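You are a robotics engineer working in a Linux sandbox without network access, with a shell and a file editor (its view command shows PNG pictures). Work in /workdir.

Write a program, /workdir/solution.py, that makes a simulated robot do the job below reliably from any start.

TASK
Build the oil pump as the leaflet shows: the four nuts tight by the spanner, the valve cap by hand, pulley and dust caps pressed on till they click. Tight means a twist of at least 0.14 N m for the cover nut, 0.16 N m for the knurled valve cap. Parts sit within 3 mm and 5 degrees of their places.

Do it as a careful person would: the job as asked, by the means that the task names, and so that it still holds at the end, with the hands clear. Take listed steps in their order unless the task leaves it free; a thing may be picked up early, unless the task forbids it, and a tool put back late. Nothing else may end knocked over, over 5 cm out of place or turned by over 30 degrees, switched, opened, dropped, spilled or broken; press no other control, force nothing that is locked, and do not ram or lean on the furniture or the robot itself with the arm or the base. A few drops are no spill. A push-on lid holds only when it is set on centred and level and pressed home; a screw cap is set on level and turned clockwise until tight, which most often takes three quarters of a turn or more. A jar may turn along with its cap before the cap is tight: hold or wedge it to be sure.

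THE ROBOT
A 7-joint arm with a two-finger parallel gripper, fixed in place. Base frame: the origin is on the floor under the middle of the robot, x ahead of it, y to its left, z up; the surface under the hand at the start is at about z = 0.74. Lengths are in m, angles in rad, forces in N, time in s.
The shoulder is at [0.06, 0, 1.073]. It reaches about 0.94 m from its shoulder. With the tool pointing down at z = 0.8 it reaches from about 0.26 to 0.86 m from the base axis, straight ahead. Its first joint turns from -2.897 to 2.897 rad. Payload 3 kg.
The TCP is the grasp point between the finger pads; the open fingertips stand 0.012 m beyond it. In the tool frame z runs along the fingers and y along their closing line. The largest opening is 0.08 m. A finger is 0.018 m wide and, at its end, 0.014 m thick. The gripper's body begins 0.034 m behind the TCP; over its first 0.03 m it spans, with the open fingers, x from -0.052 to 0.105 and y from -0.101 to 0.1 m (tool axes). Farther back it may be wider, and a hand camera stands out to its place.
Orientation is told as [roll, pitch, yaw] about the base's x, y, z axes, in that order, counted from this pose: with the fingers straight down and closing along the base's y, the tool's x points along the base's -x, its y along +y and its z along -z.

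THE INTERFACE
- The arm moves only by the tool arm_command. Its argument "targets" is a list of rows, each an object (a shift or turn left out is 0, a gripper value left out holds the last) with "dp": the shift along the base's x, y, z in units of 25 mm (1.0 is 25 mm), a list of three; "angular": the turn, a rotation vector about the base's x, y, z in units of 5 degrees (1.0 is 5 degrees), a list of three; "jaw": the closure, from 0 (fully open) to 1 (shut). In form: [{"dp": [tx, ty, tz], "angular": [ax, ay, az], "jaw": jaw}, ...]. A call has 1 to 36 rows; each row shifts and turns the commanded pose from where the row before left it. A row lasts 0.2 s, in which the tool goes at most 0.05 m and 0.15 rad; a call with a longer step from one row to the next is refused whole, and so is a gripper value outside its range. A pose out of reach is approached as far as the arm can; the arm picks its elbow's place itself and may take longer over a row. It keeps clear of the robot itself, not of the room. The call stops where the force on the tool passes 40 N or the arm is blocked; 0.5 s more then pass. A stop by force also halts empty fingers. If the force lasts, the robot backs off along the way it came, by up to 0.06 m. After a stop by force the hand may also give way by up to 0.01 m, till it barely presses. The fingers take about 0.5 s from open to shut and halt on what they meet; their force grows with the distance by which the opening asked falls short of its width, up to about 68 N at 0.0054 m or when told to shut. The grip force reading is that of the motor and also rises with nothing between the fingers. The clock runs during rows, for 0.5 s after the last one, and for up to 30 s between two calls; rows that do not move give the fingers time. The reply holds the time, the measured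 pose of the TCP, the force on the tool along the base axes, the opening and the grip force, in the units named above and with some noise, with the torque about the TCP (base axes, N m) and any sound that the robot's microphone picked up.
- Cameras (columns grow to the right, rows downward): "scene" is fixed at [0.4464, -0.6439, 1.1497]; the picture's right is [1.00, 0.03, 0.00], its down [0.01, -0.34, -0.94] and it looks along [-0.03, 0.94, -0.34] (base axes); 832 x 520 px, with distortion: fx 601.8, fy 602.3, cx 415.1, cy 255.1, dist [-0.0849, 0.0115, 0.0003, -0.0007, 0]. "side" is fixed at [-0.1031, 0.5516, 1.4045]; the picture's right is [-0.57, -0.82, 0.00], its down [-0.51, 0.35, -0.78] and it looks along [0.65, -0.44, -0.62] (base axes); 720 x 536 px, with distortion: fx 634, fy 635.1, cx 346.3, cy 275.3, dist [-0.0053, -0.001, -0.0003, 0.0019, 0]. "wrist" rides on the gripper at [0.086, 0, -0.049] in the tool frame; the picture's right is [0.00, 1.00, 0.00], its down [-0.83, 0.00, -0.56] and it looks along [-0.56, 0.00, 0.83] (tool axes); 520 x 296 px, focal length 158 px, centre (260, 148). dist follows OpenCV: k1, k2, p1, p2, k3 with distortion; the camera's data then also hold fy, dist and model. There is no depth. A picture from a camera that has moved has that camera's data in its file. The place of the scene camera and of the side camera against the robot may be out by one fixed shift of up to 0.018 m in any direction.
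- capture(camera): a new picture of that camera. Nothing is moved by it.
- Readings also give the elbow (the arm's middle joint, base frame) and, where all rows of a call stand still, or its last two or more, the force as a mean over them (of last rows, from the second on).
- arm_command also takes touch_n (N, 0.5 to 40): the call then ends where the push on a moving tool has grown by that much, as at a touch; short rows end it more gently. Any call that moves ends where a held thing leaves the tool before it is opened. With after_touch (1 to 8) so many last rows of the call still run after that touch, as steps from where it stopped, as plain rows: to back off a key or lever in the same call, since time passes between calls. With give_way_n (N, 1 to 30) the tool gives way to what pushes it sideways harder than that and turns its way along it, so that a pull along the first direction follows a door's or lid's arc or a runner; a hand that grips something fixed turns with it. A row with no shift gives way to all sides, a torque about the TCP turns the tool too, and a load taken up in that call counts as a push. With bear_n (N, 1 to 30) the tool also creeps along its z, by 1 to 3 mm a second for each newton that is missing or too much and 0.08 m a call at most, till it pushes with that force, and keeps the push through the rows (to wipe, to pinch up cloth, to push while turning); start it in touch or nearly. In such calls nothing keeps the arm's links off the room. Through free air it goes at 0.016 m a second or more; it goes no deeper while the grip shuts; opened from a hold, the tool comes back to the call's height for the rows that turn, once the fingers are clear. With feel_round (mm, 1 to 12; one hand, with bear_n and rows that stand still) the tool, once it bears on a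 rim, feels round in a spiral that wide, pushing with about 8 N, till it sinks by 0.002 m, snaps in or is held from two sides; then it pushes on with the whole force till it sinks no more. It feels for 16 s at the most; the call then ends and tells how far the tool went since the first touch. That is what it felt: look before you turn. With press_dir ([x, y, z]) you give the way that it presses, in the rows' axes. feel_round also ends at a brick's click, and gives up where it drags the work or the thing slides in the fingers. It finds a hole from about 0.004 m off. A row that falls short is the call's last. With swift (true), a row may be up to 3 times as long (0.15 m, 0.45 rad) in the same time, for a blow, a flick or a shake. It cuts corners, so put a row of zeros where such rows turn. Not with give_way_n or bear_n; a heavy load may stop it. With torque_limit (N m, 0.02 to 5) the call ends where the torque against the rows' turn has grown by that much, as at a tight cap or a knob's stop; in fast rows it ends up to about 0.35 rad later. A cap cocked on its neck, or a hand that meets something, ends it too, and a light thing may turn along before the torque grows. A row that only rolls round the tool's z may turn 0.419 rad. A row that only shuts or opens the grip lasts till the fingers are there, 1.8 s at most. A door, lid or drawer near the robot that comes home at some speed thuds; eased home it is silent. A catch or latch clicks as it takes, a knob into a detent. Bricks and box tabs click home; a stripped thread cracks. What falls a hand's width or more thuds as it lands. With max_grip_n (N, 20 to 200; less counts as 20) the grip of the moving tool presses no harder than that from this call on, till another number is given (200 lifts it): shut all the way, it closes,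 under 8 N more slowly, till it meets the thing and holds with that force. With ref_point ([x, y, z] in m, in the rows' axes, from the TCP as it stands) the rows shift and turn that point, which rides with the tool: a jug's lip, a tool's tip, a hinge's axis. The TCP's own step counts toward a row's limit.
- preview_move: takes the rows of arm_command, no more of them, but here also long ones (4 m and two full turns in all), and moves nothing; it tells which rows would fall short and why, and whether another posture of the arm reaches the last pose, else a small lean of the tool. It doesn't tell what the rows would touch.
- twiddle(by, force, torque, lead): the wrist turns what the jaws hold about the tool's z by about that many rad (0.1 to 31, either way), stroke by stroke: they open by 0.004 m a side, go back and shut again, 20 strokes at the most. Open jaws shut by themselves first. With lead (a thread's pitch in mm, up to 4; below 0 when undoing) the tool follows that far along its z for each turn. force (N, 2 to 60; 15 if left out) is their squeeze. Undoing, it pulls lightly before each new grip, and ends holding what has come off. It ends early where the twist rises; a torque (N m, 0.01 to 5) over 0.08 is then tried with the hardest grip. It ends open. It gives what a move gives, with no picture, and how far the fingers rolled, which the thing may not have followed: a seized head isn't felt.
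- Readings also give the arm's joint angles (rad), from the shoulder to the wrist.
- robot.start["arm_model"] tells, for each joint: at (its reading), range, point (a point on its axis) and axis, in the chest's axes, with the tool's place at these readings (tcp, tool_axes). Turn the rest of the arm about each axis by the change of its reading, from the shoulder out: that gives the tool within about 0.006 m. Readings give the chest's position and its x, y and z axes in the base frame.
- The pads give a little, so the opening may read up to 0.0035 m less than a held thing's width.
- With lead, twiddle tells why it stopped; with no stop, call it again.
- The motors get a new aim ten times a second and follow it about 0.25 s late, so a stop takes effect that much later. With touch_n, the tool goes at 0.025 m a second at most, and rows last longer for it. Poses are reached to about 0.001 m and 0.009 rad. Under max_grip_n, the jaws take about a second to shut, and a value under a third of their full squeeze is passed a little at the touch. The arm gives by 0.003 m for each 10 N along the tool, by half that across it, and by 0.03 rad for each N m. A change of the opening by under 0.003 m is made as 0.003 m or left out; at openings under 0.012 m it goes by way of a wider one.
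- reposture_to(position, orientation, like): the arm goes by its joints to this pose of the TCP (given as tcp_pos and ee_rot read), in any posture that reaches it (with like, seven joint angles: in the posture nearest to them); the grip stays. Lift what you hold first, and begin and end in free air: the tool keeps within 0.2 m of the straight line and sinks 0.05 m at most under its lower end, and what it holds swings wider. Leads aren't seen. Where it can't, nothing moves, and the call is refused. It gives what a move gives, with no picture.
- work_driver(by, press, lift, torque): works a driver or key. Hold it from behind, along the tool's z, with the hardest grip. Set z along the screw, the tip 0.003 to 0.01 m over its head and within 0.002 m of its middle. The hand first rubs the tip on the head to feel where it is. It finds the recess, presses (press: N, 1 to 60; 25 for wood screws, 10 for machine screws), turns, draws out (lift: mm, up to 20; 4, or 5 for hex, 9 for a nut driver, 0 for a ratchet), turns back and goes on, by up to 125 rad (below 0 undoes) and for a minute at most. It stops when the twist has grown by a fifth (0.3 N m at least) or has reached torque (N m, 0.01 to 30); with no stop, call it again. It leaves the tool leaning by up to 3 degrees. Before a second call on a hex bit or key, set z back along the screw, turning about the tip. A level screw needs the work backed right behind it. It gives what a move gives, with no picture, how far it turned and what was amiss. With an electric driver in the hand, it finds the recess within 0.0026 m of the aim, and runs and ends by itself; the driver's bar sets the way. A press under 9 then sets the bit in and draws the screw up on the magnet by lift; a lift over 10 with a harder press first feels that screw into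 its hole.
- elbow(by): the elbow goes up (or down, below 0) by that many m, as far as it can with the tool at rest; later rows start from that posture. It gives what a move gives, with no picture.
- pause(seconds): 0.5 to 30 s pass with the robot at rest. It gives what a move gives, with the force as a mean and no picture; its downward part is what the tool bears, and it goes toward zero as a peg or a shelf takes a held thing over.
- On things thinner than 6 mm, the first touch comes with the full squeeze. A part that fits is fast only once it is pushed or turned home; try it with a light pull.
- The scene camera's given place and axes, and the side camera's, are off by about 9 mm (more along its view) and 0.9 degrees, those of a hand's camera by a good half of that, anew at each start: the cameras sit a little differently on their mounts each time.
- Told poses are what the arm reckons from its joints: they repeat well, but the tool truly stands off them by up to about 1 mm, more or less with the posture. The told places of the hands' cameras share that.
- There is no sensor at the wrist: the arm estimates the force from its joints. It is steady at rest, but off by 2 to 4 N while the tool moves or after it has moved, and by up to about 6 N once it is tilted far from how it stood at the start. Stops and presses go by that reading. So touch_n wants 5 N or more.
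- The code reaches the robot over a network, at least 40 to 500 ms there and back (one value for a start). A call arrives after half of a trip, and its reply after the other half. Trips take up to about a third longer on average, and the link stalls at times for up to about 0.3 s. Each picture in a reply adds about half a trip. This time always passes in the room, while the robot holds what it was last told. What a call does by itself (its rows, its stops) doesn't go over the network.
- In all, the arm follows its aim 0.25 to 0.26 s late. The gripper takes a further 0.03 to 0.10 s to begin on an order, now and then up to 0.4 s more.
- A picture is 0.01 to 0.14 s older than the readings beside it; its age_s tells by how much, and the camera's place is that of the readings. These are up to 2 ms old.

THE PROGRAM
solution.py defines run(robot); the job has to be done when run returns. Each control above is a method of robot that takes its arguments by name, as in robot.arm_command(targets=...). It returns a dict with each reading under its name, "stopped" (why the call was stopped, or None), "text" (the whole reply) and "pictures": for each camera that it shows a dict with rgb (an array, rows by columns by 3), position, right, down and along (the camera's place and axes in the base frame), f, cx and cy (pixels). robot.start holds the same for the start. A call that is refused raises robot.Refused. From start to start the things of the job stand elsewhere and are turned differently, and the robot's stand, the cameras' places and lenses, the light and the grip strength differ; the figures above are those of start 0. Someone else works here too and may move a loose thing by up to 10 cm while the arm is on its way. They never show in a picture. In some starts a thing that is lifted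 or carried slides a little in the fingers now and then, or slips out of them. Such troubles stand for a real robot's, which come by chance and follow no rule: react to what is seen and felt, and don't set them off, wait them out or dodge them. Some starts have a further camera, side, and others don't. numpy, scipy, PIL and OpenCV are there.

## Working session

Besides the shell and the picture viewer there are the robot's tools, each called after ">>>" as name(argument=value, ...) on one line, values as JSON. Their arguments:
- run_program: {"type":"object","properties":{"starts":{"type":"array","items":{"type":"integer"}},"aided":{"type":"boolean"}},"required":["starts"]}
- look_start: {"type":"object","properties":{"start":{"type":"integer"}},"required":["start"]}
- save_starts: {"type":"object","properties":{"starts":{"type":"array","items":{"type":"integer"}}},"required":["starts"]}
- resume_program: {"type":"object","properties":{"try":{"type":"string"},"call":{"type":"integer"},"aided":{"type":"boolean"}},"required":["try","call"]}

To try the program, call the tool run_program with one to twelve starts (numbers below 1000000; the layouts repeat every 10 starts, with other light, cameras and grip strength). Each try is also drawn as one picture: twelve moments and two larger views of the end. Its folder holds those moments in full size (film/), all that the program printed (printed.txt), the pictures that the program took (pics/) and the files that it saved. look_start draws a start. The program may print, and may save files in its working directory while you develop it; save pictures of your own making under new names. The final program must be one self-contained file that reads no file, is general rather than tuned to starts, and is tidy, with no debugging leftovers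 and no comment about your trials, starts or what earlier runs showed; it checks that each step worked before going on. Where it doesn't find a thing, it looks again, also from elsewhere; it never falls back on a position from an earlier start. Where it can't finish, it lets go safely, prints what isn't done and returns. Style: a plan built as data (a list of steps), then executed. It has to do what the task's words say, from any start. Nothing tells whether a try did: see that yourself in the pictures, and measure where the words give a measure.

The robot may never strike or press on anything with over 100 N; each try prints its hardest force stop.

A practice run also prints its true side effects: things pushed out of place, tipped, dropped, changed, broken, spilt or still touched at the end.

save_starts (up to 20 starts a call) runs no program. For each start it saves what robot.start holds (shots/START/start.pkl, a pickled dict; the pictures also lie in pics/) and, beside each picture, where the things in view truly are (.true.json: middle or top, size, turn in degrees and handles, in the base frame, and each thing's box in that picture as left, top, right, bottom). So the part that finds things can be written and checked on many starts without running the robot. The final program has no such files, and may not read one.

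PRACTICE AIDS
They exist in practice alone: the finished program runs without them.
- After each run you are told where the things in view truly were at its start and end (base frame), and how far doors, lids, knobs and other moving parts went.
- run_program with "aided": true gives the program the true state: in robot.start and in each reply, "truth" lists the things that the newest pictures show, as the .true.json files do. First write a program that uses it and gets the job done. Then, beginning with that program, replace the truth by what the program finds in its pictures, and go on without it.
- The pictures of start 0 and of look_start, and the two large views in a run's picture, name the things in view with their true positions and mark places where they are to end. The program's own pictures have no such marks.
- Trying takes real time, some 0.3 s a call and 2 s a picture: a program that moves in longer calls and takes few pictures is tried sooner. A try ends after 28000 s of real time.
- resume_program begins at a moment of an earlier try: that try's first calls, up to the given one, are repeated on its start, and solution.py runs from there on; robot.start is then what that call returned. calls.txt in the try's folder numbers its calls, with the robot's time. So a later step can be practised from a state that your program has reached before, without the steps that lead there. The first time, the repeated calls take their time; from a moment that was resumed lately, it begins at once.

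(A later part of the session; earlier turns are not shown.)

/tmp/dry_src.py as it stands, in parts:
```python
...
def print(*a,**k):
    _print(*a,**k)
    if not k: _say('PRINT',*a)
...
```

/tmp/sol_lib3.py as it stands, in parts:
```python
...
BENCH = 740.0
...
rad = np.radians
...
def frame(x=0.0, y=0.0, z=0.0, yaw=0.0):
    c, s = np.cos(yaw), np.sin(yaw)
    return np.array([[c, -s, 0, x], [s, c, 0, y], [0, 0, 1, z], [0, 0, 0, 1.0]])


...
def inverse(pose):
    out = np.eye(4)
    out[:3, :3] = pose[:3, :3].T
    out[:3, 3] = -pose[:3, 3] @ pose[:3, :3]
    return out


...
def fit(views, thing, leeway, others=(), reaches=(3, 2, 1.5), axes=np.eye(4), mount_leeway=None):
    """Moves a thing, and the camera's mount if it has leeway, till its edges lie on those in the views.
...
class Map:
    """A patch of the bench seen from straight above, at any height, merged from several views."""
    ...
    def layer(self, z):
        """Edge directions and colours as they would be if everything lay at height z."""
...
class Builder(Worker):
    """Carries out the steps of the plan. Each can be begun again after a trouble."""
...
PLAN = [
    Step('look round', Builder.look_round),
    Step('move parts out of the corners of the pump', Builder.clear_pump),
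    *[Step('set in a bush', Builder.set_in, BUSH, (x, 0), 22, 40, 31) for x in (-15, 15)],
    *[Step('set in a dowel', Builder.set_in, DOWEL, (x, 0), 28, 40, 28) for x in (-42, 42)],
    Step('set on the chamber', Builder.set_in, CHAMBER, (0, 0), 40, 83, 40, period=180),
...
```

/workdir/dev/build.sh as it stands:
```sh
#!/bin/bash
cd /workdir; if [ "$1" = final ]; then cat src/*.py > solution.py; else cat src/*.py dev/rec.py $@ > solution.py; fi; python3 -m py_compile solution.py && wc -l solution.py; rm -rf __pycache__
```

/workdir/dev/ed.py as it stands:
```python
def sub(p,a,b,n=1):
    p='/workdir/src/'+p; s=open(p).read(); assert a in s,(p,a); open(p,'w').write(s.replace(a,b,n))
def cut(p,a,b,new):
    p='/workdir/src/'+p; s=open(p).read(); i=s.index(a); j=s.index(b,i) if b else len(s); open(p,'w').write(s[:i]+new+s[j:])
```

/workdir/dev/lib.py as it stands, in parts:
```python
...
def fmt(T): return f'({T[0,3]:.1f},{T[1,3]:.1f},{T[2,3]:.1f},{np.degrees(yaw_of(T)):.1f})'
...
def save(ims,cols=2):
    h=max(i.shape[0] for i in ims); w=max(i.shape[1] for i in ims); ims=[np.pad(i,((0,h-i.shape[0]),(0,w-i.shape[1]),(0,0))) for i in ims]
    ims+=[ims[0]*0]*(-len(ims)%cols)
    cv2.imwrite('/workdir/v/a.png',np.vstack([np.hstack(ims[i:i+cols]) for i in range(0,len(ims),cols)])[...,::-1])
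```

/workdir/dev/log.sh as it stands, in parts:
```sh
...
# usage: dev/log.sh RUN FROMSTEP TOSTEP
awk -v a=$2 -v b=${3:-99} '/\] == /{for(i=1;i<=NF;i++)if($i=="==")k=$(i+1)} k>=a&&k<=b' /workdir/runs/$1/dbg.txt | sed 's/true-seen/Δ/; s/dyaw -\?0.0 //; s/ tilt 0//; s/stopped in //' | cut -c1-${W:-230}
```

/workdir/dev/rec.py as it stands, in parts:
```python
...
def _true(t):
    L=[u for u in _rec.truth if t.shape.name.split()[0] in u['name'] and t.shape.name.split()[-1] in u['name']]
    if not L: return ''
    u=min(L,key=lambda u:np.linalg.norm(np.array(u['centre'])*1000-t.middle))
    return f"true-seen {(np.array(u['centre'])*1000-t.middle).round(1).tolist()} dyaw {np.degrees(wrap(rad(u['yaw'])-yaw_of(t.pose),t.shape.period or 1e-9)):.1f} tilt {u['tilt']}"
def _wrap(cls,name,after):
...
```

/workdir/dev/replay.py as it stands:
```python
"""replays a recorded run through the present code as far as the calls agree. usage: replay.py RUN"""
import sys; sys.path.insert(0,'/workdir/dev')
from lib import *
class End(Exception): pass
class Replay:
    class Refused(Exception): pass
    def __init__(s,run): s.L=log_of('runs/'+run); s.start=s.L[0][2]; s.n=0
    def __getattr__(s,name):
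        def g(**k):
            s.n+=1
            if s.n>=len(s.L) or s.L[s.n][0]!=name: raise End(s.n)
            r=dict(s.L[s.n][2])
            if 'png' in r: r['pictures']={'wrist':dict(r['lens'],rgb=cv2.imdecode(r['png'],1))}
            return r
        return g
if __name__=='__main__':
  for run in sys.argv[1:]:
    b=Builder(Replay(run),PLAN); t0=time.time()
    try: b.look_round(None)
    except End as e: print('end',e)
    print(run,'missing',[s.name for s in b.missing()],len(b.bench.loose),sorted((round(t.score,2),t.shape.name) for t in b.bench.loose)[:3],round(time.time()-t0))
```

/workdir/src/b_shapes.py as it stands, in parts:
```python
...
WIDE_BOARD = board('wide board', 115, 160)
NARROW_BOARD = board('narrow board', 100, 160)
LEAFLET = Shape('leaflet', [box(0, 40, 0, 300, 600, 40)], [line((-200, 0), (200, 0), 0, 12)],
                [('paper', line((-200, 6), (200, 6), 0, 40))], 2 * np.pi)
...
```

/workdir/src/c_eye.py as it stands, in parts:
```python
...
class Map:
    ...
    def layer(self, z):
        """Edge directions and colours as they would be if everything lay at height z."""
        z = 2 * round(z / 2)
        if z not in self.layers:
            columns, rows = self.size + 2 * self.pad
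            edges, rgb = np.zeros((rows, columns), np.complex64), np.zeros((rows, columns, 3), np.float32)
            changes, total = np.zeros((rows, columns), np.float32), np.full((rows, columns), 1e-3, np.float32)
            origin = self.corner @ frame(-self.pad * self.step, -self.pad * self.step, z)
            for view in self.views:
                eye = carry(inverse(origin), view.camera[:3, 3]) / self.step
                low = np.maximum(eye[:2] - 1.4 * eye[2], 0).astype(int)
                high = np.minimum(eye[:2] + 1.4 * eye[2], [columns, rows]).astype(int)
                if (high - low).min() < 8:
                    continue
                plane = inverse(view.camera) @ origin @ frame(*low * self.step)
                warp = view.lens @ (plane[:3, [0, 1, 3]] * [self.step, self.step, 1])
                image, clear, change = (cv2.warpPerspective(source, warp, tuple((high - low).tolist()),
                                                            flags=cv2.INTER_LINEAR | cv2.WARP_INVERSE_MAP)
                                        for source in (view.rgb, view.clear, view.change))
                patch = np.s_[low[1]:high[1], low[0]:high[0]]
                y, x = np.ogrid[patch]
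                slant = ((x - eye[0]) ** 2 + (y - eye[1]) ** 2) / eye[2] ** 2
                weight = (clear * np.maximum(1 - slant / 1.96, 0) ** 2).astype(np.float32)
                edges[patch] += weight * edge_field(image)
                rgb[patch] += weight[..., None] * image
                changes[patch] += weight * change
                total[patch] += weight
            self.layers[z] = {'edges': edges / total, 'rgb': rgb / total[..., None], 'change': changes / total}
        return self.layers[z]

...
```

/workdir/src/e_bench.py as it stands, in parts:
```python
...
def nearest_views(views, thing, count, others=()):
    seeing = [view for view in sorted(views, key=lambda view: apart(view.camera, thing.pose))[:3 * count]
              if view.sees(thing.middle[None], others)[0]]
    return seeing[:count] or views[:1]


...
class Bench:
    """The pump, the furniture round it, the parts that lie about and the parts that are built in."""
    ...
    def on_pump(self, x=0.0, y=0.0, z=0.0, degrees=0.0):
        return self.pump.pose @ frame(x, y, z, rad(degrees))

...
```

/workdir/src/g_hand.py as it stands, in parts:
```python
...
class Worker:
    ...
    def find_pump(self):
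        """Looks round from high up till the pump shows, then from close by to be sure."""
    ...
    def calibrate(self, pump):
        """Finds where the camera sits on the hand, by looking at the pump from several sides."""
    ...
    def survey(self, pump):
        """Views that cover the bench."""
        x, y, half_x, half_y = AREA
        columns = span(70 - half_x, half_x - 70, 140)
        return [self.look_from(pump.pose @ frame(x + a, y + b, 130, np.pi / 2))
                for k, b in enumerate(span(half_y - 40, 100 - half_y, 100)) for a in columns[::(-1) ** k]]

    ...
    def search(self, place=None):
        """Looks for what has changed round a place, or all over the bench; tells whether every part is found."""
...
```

```bash
cd /workdir && cat > dev/t42.py <<'E'
from replay import *
run=sys.argv[1]
b=Builder(Replay(run),PLAN)
pump=b.find_pump(); close=b.calibrate(pump); views=b.survey(pump)
fit(close + nearest_views(views, pump, 4), pump, (5, 5, 0, 0, 0, 0.05), reaches=(4, 3, 2, 1.5, 1.5), mount_leeway=(6, 6, 6, 0.02, 0.02, 0.02))
print(pump.score,len(views))
bench=Bench(pump)
chart = Map(views, bench.on_pump(15), 410, 260, 3.0, margin=220)
poses = [frame(z=BENCH, yaw=rad(degrees)) for degrees in range(-25, 26)]
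for shape in (WIDE_BOARD, NARROW_BOARD, LEAFLET):
    t=chart.search(shape, poses, 1)[0]; print(shape.name,t.score,fmt(inverse(pump.pose)@t.pose)); t = fit(views, t, (5, 5, 0, 0, 0, 0.05)); print(t.score,fmt(inverse(pump.pose)@t.pose))
im=(np.clip(chart.layer(BENCH)['rgb'],0,9)**(1/2.2)*128).clip(0,255).astype(np.uint8)[::-1]
save([cv2.resize(im,None,fx=2,fy=2)],1)
E
python3 dev/t42.py 049_start700; diff <(sed -n '/def survey/,/def /p' dev/old/src_047/g_hand.py) <(sed -n '/def survey/,/def /p' src/g_hand.py); grep -n "def take_stock" -A28 dev/old/src_047/e_bench.py
```

```text
0.9960829876235713 24
wide board 0.8871933817863464 (-246.0,-33.0,0.0,-5.0)
0.9696679749904542 (-246.5,-32.0,0.0,-5.5)
narrow board 0.9271866083145142 (306.0,0.0,0.0,5.0)
1.011990890259862 (306.9,2.1,0.0,5.2)
leaflet 0.4048248827457428 (-297.0,-240.0,0.0,1.0)
0.0 (-297.0,-240.0,0.0,1.0)
1,5c1,6
<     def survey(self, centre, half_x, half_y, spacing=140):
<         """Views that cover a patch of the bench."""
<         columns = span(spacing / 2 - half_x, half_x - spacing / 2, spacing)
<         return [self.look_from(at_height(centre, BENCH + 125) @ frame(x, y, 0, np.pi / 2))
<                 for k, y in enumerate(span(half_y - 40, 100 - half_y, 100)) for x in columns[::(-1) ** k]]
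---
>     def survey(self, pump):
>         """Views that cover the bench."""
>         x, y, half_x, half_y = AREA
>         columns = span(70 - half_x, half_x - 70, 140)
>         return [self.look_from(pump.pose @ frame(x + a, y + b, 130, np.pi / 2))
>                 for k, b in enumerate(span(half_y - 40, 100 - half_y, 100)) for a in columns[::(-1) ** k]]
7c8
<     def look_round(self, step):
---
>     def watch_pump(self):
137:    def take_stock(self, views, centre, half_x, half_y, wanted):
138-        """Adds those of the wanted parts that are in a part of the bench, the plainly upright ones first."""
139-        wanted = list(wanted)
140-        x, y = half_x / np.ceil(half_x / 135), half_y / np.ceil(half_y / 135)
141-        patches = [((centre @ frame(a, b), x, y), (0, PLATE_TOP, BOARD_TOP))
142-                   for a in np.arange(x - half_x, half_x, 2 * x) for b in np.arange(y - half_y, half_y, 2 * y)]
143-        for askew, least in ((False, 0.75), (True, 0.5)):
144-            if askew and apart(centre, self.pump.pose) < half_x + 100:
145-                patches.append(((self.on_pump(15, -10), 95, 60), PUMP_LEVELS))
146-            shapes, found = list(dict.fromkeys(wanted)), []
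147-            guesses = [thing for patch in patches for thing in self.guesses(views, *patch, shapes, askew)]
148-            for thing in sorted(guesses, key=lambda thing: -thing.score):
149-                if thing.score > 0.1 and sum(other.shape is thing.shape for other in found) < 30 * askew + 3 * wanted.count(thing.shape) + 5:
150-                    self.stand(thing)
151-                    if (askew or not thing.askew) and not self.overlaps(thing):
152-                        found.append(refit(nearest_views(views, thing, 5, [self.pump]), thing, self.besides()))
153-            for thing in sorted(found, key=lambda thing: 0.1 * thing.askew - thing.score - 0.1 * np.log(thing.shape.radius)):
154-                if thing.shape in wanted and thing.score > least and not self.overlaps(thing):
155-                    wanted.remove(thing.shape)
156-                    self.stand(thing)
157-                    self.loose.append(thing)
158-
159-
```

View /workdir/v/a.png

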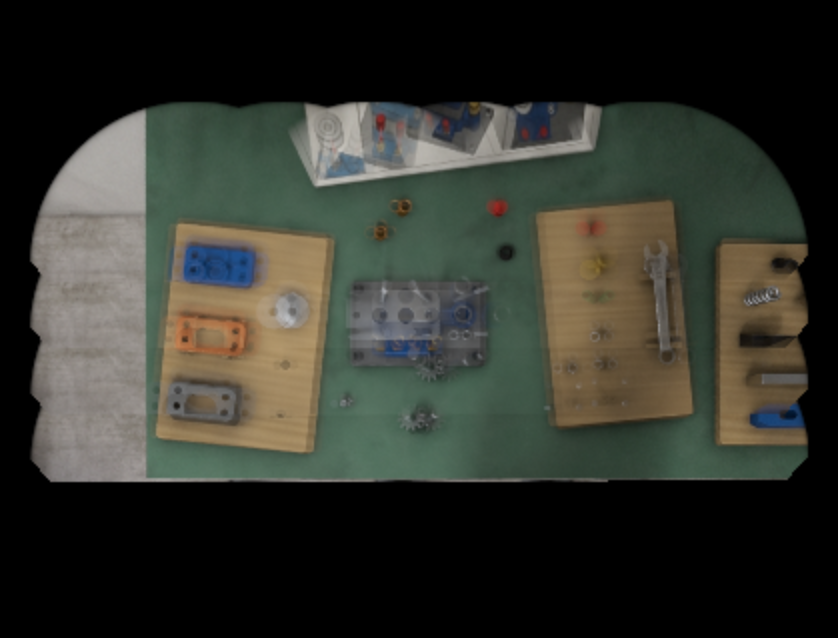

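```bash
cd /workdir && python3 - <<'E'
import sys; sys.path.insert(0,'dev')
from ed import *
sub('c_eye.py','''changes, total = np.zeros((rows, columns), np.float32), np.full((rows, columns), 1e-3, np.float32)''','''changes, total = np.full((2, rows, columns), 1e-3, np.float32)''')
E
python3 dev/replay.py 049_start700 049_start701 & python3 dev/replay.py 049_start702 049_start703; wait
```

```text
049_start700 missing [] 21 [(np.float64(0.81), 'spring'), (np.float64(0.82), 'chamber'), (np.float64(0.89), 'gasket')] 40
049_start701 missing [] 21 [(np.float64(0.83), 'short gear'), (np.float64(0.92), 'chamber'), (np.float64(0.94), 'nut')] 43
end 67
049_start702 missing [] 21 [(np.float64(0.71), 'nut'), (np.float64(0.83), 'long gear'), (np.float64(0.88), 'short gear')] 64
049_start703 missing [] 21 [(np.float64(0.76), 'spring'), (np.float64(0.82), 'bush'), (np.float64(0.89), 'short gear')] 44
```

```bash
cd /workdir && dev/build.sh dev/exp2.py
```

```text
2016 solution.py
```

>>> run_program(starts=[700,701,702,703], aided=true)

```text
start 700: the program ran to its end; ended at 1048 s after 572 calls; force stops 0; side effects: none; picture: runs/050_start700/film.png
truly, at the start (base frame, m): bronze bush middle [0.61, 0.187, 0.749], turned 179.0 degrees; dowel pin middle [0.356, -0.103, 0.765], turned -85.0 degrees; bronze bush middle [0.646, 0.154, 0.749], turned -109.0 degrees; dowel pin middle [0.361, -0.155, 0.765], turned -85.0 degrees; shaft seal middle [0.582, -0.002, 0.745], turned -87.0 degrees; gear chamber middle [0.353, 0.446, 0.764], turned -96.0 degrees; copper gasket middle [0.452, 0.436, 0.767], turned -96.0 degrees; pump cover middle [0.557, 0.426, 0.764], turned -96.0 degrees; long-shaft gear middle [0.404, 0.104, 0.779], turned -151.0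 degrees; short-shaft gear middle [0.325, 0.126, 0.763], turned 132.0 degrees; valve piston middle [0.359, 0.238, 0.748], turned -173.0 degrees; valve spring middle [0.51, -0.141, 0.765], turned -85.0 degrees; cover nut middle [0.406, -0.099, 0.759], turned -85.0 degrees; cover nut middle [0.411, -0.15, 0.759], turned -85.0 degrees; cover nut middle [0.462, 0.058, 0.755], turned 43.0 degrees; cover nut middle [0.46, -0.146, 0.759], turned -85.0 degrees
truly, at the end (base frame, m): bronze bush middle [0.61, 0.187, 0.749], turned 179.0 degrees; dowel pin middle [0.59, -0.165, 0.758], turned -106.0 degrees; bronze bush middle [0.646, 0.154, 0.749], turned -109.0 degrees; dowel pin middle [0.361, -0.155, 0.765], turned -85.0 degrees; shaft seal middle [0.58, -0.002, 0.745], turned -84.0 degrees; gear chamber middle [0.353, 0.446, 0.764], turned -96.0 degrees; copper gasket middle [0.452, 0.436, 0.767], turned -96.0 degrees; pump cover middle [0.557, 0.426, 0.764], turned -96.0 degrees; long-shaft gear middle [0.404, 0.104, 0.779], turned -151.0 degrees; short-shaft gear middle [0.325, 0.126, 0.763], turned 132.0 degrees; valve piston middle [0.359, 0.238, 0.748], turned -173.0 degrees; valve spring middle [0.508, 0.063, 0.755], turned -157.0 degrees; cover nut middle [0.406, -0.099, 0.759], turned -85.0 degrees; cover nut middle [0.411, -0.15, 0.759], turned -85.0 degrees; cover nut middle [0.443, 0.097, 0.755], turned 43.0 degrees; cover nut middle [0.46, -0.146, 0.759], turned -85.0 degrees
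setup nut Trouble('the fingers did not close well on the nut')
setup valve cap Trouble('the arm was stopped on its way: out of reach, approached as far as the arm can')
the seal has left its place
setup dust cap Trouble('things have been moved')
setup dowel Trouble('the arm was stopped on its way: out of reach, approached as far as the arm can')
the spring has left its place
the spring has left its place
the spring has left its place
spring no spring is to be seen
setup spring ValueError('min() iterable argument is empty')

start 701: the program ran to its end; ended at 1278 s after 676 calls; force stops 0; side effects: pump piston is still touched; picture: runs/050_start701/film.png
truly, at the start (base frame, m): bronze bush middle [0.559, 0.029, 0.749], turned 125.0 degrees; dowel pin middle [0.331, -0.173, 0.765], turned -131.0 degrees; bronze bush middle [0.706, -0.175, 0.749], turned 93.0 degrees; dowel pin middle [0.296, -0.212, 0.765], turned -131.0 degrees; shaft seal middle [0.541, -0.165, 0.755], turned -139.0 degrees; gear chamber middle [0.748, 0.157, 0.764], turned -138.0 degrees; copper gasket middle [0.815, 0.082, 0.767], turned -138.0 degrees; pump cover middle [0.885, 0.004, 0.764], turned -138.0 degrees; long-shaft gear middle [0.468, -0.035, 0.779], turned 45.0 degrees; short-shaft gear middle [0.681, -0.243, 0.763], turned -40.0 degrees; valve piston middle [0.496, -0.088, 0.748], turned -50.0 degrees; valve spring middle [0.469, -0.105, 0.751], turned -87.0 degrees; cover nut middle [0.416, -0.071, 0.745], turned 152.0 degrees; cover nut middle [0.334, -0.245, 0.759], turned -131.0 degrees; cover nut middle [0.406, -0.239, 0.759], turned -131.0 degrees; cover nut middle [0.371, -0.278, 0.759], turned -131.0 degrees
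truly, at the end (base frame, m): bronze bush middle [0.559, 0.029, 0.749], turned 125.0 degrees; dowel pin middle [0.331, -0.173, 0.765], turned -131.0 degrees; bronze bush middle [0.434, -0.143, 0.749], turned 141.0 degrees; dowel pin middle [0.296, -0.212, 0.765], turned -131.0 degrees; shaft seal middle [0.541, -0.164, 0.755], turned -138.0 degrees; gear chamber middle [0.748, 0.157, 0.764], turned -138.0 degrees; copper gasket middle [0.815, 0.082, 0.767], turned -138.0 degrees; pump cover middle [0.757, -0.193, 0.75], turned -60.0 degrees; long-shaft gear middle [0.468, -0.035, 0.779], turned 45.0 degrees; short-shaft gear middle [0.681, -0.243, 0.763], turned -40.0 degrees; valve piston middle [0.538, -0.19, 0.802], turned 58.0 degrees; valve spring middle [0.469, -0.105, 0.751], turned -87.0 degrees; cover nut middle [0.536, -0.04, 0.745], turned 164.0 degrees; cover nut middle [0.334, -0.245, 0.759], turned -131.0 degrees; cover nut middle [0.406, -0.239, 0.759], turned -131.0 degrees; cover nut middle [0.371, -0.278, 0.759], turned -131.0 degrees
the nut has left its place
OK nut
the dust cap has left its place
the dust cap has left its place
dust cap things have been moved
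the dust cap has left its place
OK dust cap
OK bush
OK cover
setup piston Trouble('the arm was stopped on its way: out of reach, approached as far as the arm can')

start 702: the program ran to its end; ended at 1187 s after 602 calls; force stops 0; side effects: none; picture: runs/050_start702/film.png
truly, at the start (base frame, m): bronze bush middle [0.623, 0.42, 0.763], turned -89.0 degrees; dowel pin middle [0.358, 0.016, 0.765], turned -88.0 degrees; bronze bush middle [0.415, 0.245, 0.749], turned 75.0 degrees; dowel pin middle [0.36, -0.036, 0.765], turned -88.0 degrees; shaft seal middle [0.418, 0.089, 0.745], turned 160.0 degrees; gear chamber middle [0.399, 0.505, 0.764], turned -89.0 degrees; copper gasket middle [0.499, 0.506, 0.767], turned -89.0 degrees; pump cover middle [0.604, 0.507, 0.764], turned -89.0 degrees; long-shaft gear middle [0.594, 0.231, 0.779], turned 73.0 degrees; short-shaft gear middle [0.338, 0.225, 0.763], turned 140.0 degrees; valve piston middle [0.705, 0.212, 0.748], turned 122.0 degrees; valve spring middle [0.357, 0.11, 0.751], turned -161.0 degrees; cover nut middle [0.396, 0.161, 0.745], turned 112.0 degrees; cover nut middle [0.41, -0.034, 0.759], turned -88.0 degrees; cover nut middle [0.535, 0.138, 0.755], turned -107.0 degrees; cover nut middle [0.46, -0.032, 0.759], turned -88.0 degrees
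truly, at the end (base frame, m): bronze bush middle [0.623, 0.42, 0.763], turned -89.0 degrees; dowel pin middle [0.358, 0.016, 0.765], turned -88.0 degrees; bronze bush middle [0.415, 0.245, 0.749], turned 75.0 degrees; dowel pin middle [0.36, -0.036, 0.765], turned -88.0 degrees; shaft seal middle [0.695, 0.299, 0.745], turned 132.0 degrees; gear chamber middle [0.399, 0.505, 0.764], turned -89.0 degrees; copper gasket middle [0.648, 0.178, 0.741], turned -60.0 degrees; pump cover middle [0.604, 0.507, 0.764], turned -89.0 degrees; long-shaft gear middle [0.647, 0.252, 0.779], turned 134.0 degrees; short-shaft gear middle [0.338, 0.225, 0.763], turned 140.0 degrees; valve piston middle [0.705, 0.212, 0.748], turned 122.0 degrees; valve spring middle [0.357, 0.11, 0.751], turned -161.0 degrees; cover nut middle [0.396, 0.161, 0.745], turned 112.0 degrees; cover nut middle [0.41, -0.034, 0.759], turned -88.0 degrees; cover nut middle [0.605, -0.051, 0.76], turned 114.0 degrees; cover nut middle [0.46, -0.032, 0.759], turned -88.0 degrees
setup nut Trouble('the arm was stopped on its way: out of reach, approached as far as the arm can')
setup valve cap Trouble('the fingers met something on their way to the valve cap')
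OK long gear
OK gasket
the seal has left its place
the seal has left its place
the seal has left its place
OK seal

start 703: the program ran to its end; ended at 961 s after 634 calls; force stops 1, the hardest at 46 N; side effects: pump dowel is still touched; picture: runs/050_start703/film.png
truly, at the start (base frame, m): bronze bush middle [0.724, 0.442, 0.763], turned -91.0 degrees; dowel pin middle [0.463, 0.045, 0.765], turned -92.0 degrees; bronze bush middle [0.496, 0.221, 0.749], turned 92.0 degrees; dowel pin middle [0.461, -0.007, 0.765], turned -92.0 degrees; shaft seal middle [0.687, 0.284, 0.745], turned 22.0 degrees; gear chamber middle [0.503, 0.533, 0.764], turned -91.0 degrees; copper gasket middle [0.603, 0.531, 0.767], turned -91.0 degrees; pump cover middle [0.708, 0.529, 0.764], turned -91.0 degrees; long-shaft gear middle [0.506, 0.272, 0.779], turned -73.0 degrees; short-shaft gear middle [0.395, 0.182, 0.763], turned -58.0 degrees; valve piston middle [0.441, 0.268, 0.748], turned -139.0 degrees; valve spring middle [0.773, -0.024, 0.751], turned 66.0 degrees; cover nut middle [0.444, 0.233, 0.745], turned 113.0 degrees; cover nut middle [0.511, -0.01, 0.759], turned -92.0 degrees; cover nut middle [0.563, 0.04, 0.759], turned -92.0 degrees; cover nut middle [0.561, -0.012, 0.759], turned -92.0 degrees
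truly, at the end (base frame, m): bronze bush middle [0.724, 0.442, 0.763], turned -91.0 degrees; dowel pin middle [0.54, 0.152, 0.804], turned 86.0 degrees; bronze bush middle [0.496, 0.221, 0.749], turned 92.0 degrees; dowel pin middle [0.461, -0.007, 0.765], turned -92.0 degrees; shaft seal middle [0.687, 0.284, 0.745], turned 22.0 degrees; gear chamber middle [0.558, 0.325, 0.79], turned -101.0 degrees; copper gasket middle [0.603, 0.531, 0.767], turned -91.0 degrees; pump cover middle [0.708, 0.529, 0.764], turned -91.0 degrees; long-shaft gear middle [0.506, 0.273, 0.779], turned -71.0 degrees; short-shaft gear middle [0.482, 0.248, 0.757], turned 96.0 degrees; valve piston middle [0.441, 0.268, 0.748], turned -139.0 degrees; valve spring middle [0.773, -0.024, 0.751], turned 66.0 degrees; cover nut middle [0.721, 0.202, 0.745], turned 89.0 degrees; cover nut middle [0.511, -0.01, 0.759], turned -92.0 degrees; cover nut middle [0.563, 0.04, 0.759], turned -92.0 degrees; cover nut middle [0.561, -0.012, 0.759], turned -92.0 degrees
the nut has left its place
OK nut
short gear the fingers met something on their way to the short gear
the short gear has left its place
short gear the fingers met something on their way to the short gear
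short gear the fingers met something on their way to the short gear
setup chamber ValueError('min() iterable argument is empty')
OK pulley
setup dowel Trouble('the arm was stopped on its way: out of reach, approached as far as the arm can')
```

```bash
cd /workdir; cat runs/050_start700/dbg.txt | sed 's/true-seen/Δ/; s/dyaw -\?0.0 //; s/ tilt 0//; s/stopped in //' | cut -c1-210
```

```text
[0 t0] == 0 look round (0, 0) cpu 1 real 0
[66 t81] == case nut 64 -22 0
[78 t128] visit nut 1 (85.9,-23.1,10.0|13.0) 1.20 Δ [0.5, -1.0, -0.5] dyaw -0.2
[90 t143] visit nut 1 (86.1,-22.8,10.0|13.0) 1.22 Δ [0.1, -0.8, -0.5] dyaw -0.1
[90 t143] grasp None
[97 t154] dbg take TypeError("'NoneType' object is not subscriptable")
[97 t154] PRINT setup nut Trouble('the fingers did not close well on the nut')
[97 t154] == case valve cap 150 -100 2
[109 t171] visit valve cap 1 (284.2,76.0,14.0|0.0) 1.11 
[116 t181] took (284.4,75.8,14.0|0.0) 0.94  hand (286.8,72.9,50.5|120.2|0.1,-18.0) hold (-3.9,0.0,-20.8|-120.0|-15.6,-9.0) w25.5
[117 t187]    stop:   ['out of reach, approached as far as the arm can'] z81.8 [1.5, 2.2, -0.2] w25.5
[117 t187] PRINT setup valve cap Trouble('the arm was stopped on its way: out of reach, approached as far as the arm can')
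[117 t187] == case dust cap 140 100 1
[129 t212] visit dust cap 1 (133.9,160.9,0.0|0.0) 1.10 
[134 t220] visit seal 0 (146.0,95.7,0.0|0.0) 0.44 Δ [-0.5, -1.1, 0.0]
[134 t220] PRINT the seal has left its place
[154 t250] visit dust cap 0 (133.9,159.9,0.0|0.0) 0.00 
[156 t253] visit nut 0 (86.4,-23.1,10.0|28.7) 0.29 Δ [-18.5, 38.6, -0.5] dyaw -15.9
[156 t253] candidates nut [('(45.9,-41.9,10.1|-42.5)', np.float64(1.03))]
[162 t271] visit nut 3 (46.5,-42.1,10.0|74.7) 1.07 Δ [0.6, -1.2, -0.5] dyaw -1.9
[162 t271] candidates seal [('(121.3,92.7,4.5|-49.2|8.8,7.8)', np.float64(0.18)), ('(146.2,95.5,0.0|0.0)', np.float64(0.3))]
[168 t297] visit seal 0 (122.1,93.3,0.0|89.8) 0.14 Δ [2.0, -25.1, 0.0]
[174 t304] visit seal 0 (145.8,95.8,0.0|89.8) 0.37 Δ [-0.6, -1.3, 0.0]
[174 t304] candidates dust cap [('(118.7,92.2,0.0|0.0)', np.float64(0.96)), ('(109.0,91.0,20.7|-3.1|0.4,79.9)', np.float64(0.31)), ('(130.4,86.7,5.3|161.2|3.4,53.2)', np.float64(0.23))]
[180 t325] visit dust cap 3 (118.5,92.2,0.0|89.8) 1.05 
[180 t325] searched (146.0,95.7,0.0|0.0) missing [('seal', [([147.0, 95.0, 5.0], 0)])] last ('dust cap', '(118.5,92.2,0.0|89.8)', np.float64(1.05)) cpu 86
[236 t406] candidates seal [('(146.1,95.5,0.0|0.0)', np.float64(0.33)), ('(46.1,-46.1,25.5|25.8|-7.2,19.8)', np.float64(0.18))]
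[242 t441] visit seal 0 (146.3,95.7,0.0|89.8) 0.37 Δ [-0.5, -0.9, 0.0]
[248 t452] visit seal 0 (43.4,-43.4,26.7|-12.8|-0.5,34.3) 0.26 Δ [139.5, -100.6, -25.9]
[248 t452] searched () missing [('seal', [([147.0, 95.0, 5.0], 0)])] last ('dust cap', '(118.5,92.2,0.0|89.8)', np.float64(1.05)) cpu 114
[248 t452] took (133.9,159.9,0.0|0.0) 0.00  hand (30.2,23.0,119.4|104.0) hold (-3.9,0.0,-20.8|-120.0|-15.6,-9.0) w27.5
[248 t452] PRINT setup dust cap Trouble('things have been moved')
[248 t452] == case dowel 140 -100 1
[252 t462] visit dowel 1 (246.6,-128.8,4.0|0.0) 1.22 Δ [-0.2, -1.0, 0.0]
[259 t473] took (246.7,-128.7,4.0|0.0) 1.06 Δ [-0.4, -0.9, 0.0] hand (248.3,-130.9,65.7|134.8|-0.1,-18.0) hold (-11.8,-0.0,-44.2|-135.0|-12.7,-12.7) w6.7
[260 t479]    stop:   ['out of reach, approached as far as the arm can'] z48.5 [1.7, 1.3, 0.4] w6.7
[260 t479] PRINT setup dowel Trouble('the arm was stopped on its way: out of reach, approached as far as the arm can')
[260 t479] == case spring 66 24 0
[264 t489] visit spring 1 (284.5,25.6,14.0|0.0) 1.22 Δ [-0.8, -1.5, -0.5]
[266 t491] visit spring 1 (284.2,25.0,14.0|0.0) 1.12 Δ [-0.1, -1.8, -0.5]
[266 t491] grasp (284.2,25.0,41.0|120.0) -> (81.7,0.0,67.0|150.0)
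[273 t502] took (284.8,25.7,14.0|0.0) 0.87 Δ [-0.9, -1.2, -0.5] hand (284.7,25.2,56.4|119.9) hold (-0.0,0.0,-26.9|-120.0) w10.4
[277 t510] left (65.1,23.9,28.1|29.9)
[296 t531] candidates dowel [('(305.3,85.4,16.4|76.1|0.0,89.0)', np.float64(0.64)), ('(301.4,84.6,19.2|73.5|0.0,90.9)', np.float64(0.54)), ('(316.8,126.5,16.0|-106.1|-0.0,89.6)', np.float64(0.53))]
[302 t560] visit dowel 3 (303.3,86.2,17.9|73.6|0.0,90.0) 0.73 Δ [-1.6, -1.0, 0.1] tilt 90
[302 t560] candidates spring [('(65.8,23.9,10.0|0.0)', np.float64(0.99)), ('(57.9,25.7,11.5|-1.0|4.2,21.4)', np.float64(0.69)), ('(65.1,33.3,12.4|-89.6|-1.7,25.3)', np.float64(0.69))]
[308 t584] visit spring 3 (65.6,24.4,10.0|89.8) 1.04 Δ [0.1, -1.3, -0.5]
[308 t584] candidates valve cap [('(138.6,107.1,4.7|-0.1|-11.1,-13.1)', np.float64(1.03)), ('(135.2,121.9,18.9|-82.2|-0.6,112.7)', np.float64(0.37)), ('(148.5,96.1,29.2|166.1|-2.6,113.8)', np.float64(0.28))]
[314 t613] visit valve cap 3 (138.6,105.5,6.6|139.9|4.4,26.8) 1.22 
[314 t613] candidates seal [('(146.3,95.6,0.0|0.0)', np.float64(0.71)), ('(67.5,19.4,36.5|-166.7|-5.9,27.4)', np.float64(0.16)), ('(50.4,-44.2,22.4|0.4|-5.0,-9.8)', np.float64(0.24))]
[320 t634] visit seal 3 (146.1,95.7,0.0|89.8) 0.70 Δ [-0.5, -1.1, 0.0]
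[320 t634] searched (65.1,23.9,28.1|29.9) missing [] last ('seal', '(146.1,95.7,0.0|89.8)', np.float64(0.7)) cpu 193
[330 t646] visit spring 1 (65.9,24.6,10.0|89.8) 1.27 Δ [-0.1, -1.1, -0.5]
[330 t646] grasp None
[335 t663]    stop: row 6: touch   z47.0 [-0.6, 1.1, 0.7] w2.0
[337 t668] dragged to (81.0,50.5,10.0|89.8) hand (87.3,60.7,47.6|180.0|0.3,10.0)
[343 t676] visit spring 0 (91.1,43.7,22.4|149.5|-0.2,86.3) 0.03 Δ [-26.1, 14.1, -8.2] tilt 90
[343 t676] PRINT the spring has left its place
[361 t697] candidates spring [('(55.9,16.8,16.9|29.4|0.0,93.3)', np.float64(0.45)), ('(74.2,26.9,15.9|-144.5|-2.5,64.1)', np.float64(0.35))]
[367 t717] visit spring 3 (55.9,17.7,10.0|25.7|-0.7,67.7) 0.43 Δ [1.0, -1.5, 0.6] tilt 90
[367 t717] searched (91.1,43.7,22.4|149.5|-0.2,86.3) missing [] last ('spring', '(55.9,17.7,10.0|25.7|-0.7,67.7)', np.float64(0.43)) cpu 217
[373 t724] visit spring 3 (55.5,16.6,15.9|29.9|-0.0,90.0) 0.50 Δ [1.1, -1.5, -0.9] tilt 90
[373 t724] grasp None
[380 t742]    stop: row 3: touch   z37.9 [1.9, -3.4, 0.9] w2.0
[382 t747] dragged to (70.6,42.6,15.9|29.9|-0.0,90.0) hand (79.9,60.0,44.5|29.7|0.1,-10.5)
[388 t754] visit spring 0 (92.6,44.6,15.9|167.6|-0.0,90.0) 0.02 Δ [-23.6, -0.6, -0.9] tilt 90
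[388 t754] PRINT the spring has left its place
[406 t775] candidates spring [('(91.5,27.2,15.5|-155.4|0.0,89.5)', np.float64(0.42)), ('(70.2,17.0,19.1|22.1|0.1,93.0)', np.float64(0.36))]
[412 t796] visit spring 3 (70.2,18.0,15.9|24.1|-0.0,90.0) 0.43 Δ [0.7, -1.3, -0.9] tilt 90
[412 t796] searched (92.6,44.6,15.9|167.6|-0.0,90.0) missing [] last ('spring', '(70.2,18.0,15.9|24.1|-0.0,90.0)', np.float64(0.43)) cpu 240
[418 t802] visit spring 0 (70.5,17.9,15.9|24.4|0.0,90.0) 0.33 Δ [0.7, -1.0, -0.9] tilt 90
[418 t802] PRINT the spring has left its place
[436 t824] candidates spring [('(91.5,27.4,15.3|-155.2|0.0,90.4)', np.float64(0.41))]
[442 t844] visit spring 0 (70.6,17.7,15.9|25.1|-0.0,90.0) 0.39 Δ [0.8, -1.0, -0.9] tilt 90
[442 t844] searched (70.5,17.9,15.9|24.4|0.0,90.0) missing [('spring', [([82.0, 23.0, 15.0], 90)])] last ('seal', '(146.1,95.7,0.0|89.8)', np.float64(0.7)) cpu 258
[498 t908] candidates spring [('(91.9,27.3,14.8|-156.3|0.0,89.1)', np.float64(0.38))]
[504 t940] visit spring 0 (71.0,18.3,15.9|23.3|-0.0,90.0) 0.35 Δ [0.6, -0.4, -0.9] tilt 90
[504 t940] searched () missing [('spring', [([82.0, 23.0, 15.0], 90)])] last ('seal', '(146.1,95.7,0.0|89.8)', np.float64(0.7)) cpu 284
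[552 t995] candidates spring [('(90.9,-15.5,106.4|135.2|-0.9,27.4)', np.float64(0.17)), ('(83.1,-13.5,66.8|90.8|2.6,75.4)', np.float64(0.16)), ('(82.2,-6.3,84.6|90.1|-0.4,23.7)', np.float64(0.15))]
[558 t1031] visit spring 0 (85.8,-8.9,102.2|89.9|0.3,-7.1) 0.09 Δ [33.7, 4.0, -98.6] tilt 90
[564 t1038] visit spring 0 (83.2,-13.9,64.9|94.1|-3.8,68.1) 0.12 Δ [26.7, -0.0, -54.1] tilt 90
[570 t1045] visit spring 0 (80.4,2.6,83.5|-66.1|5.3,28.5) 0.09 Δ [26.2, -0.2, -78.6] tilt 90
[570 t1045] PRINT spring no spring is to be seen
[571 t1047] PRINT setup spring ValueError('min() iterable argument is empty')
[571 t1047] end real 993 MB 503
```

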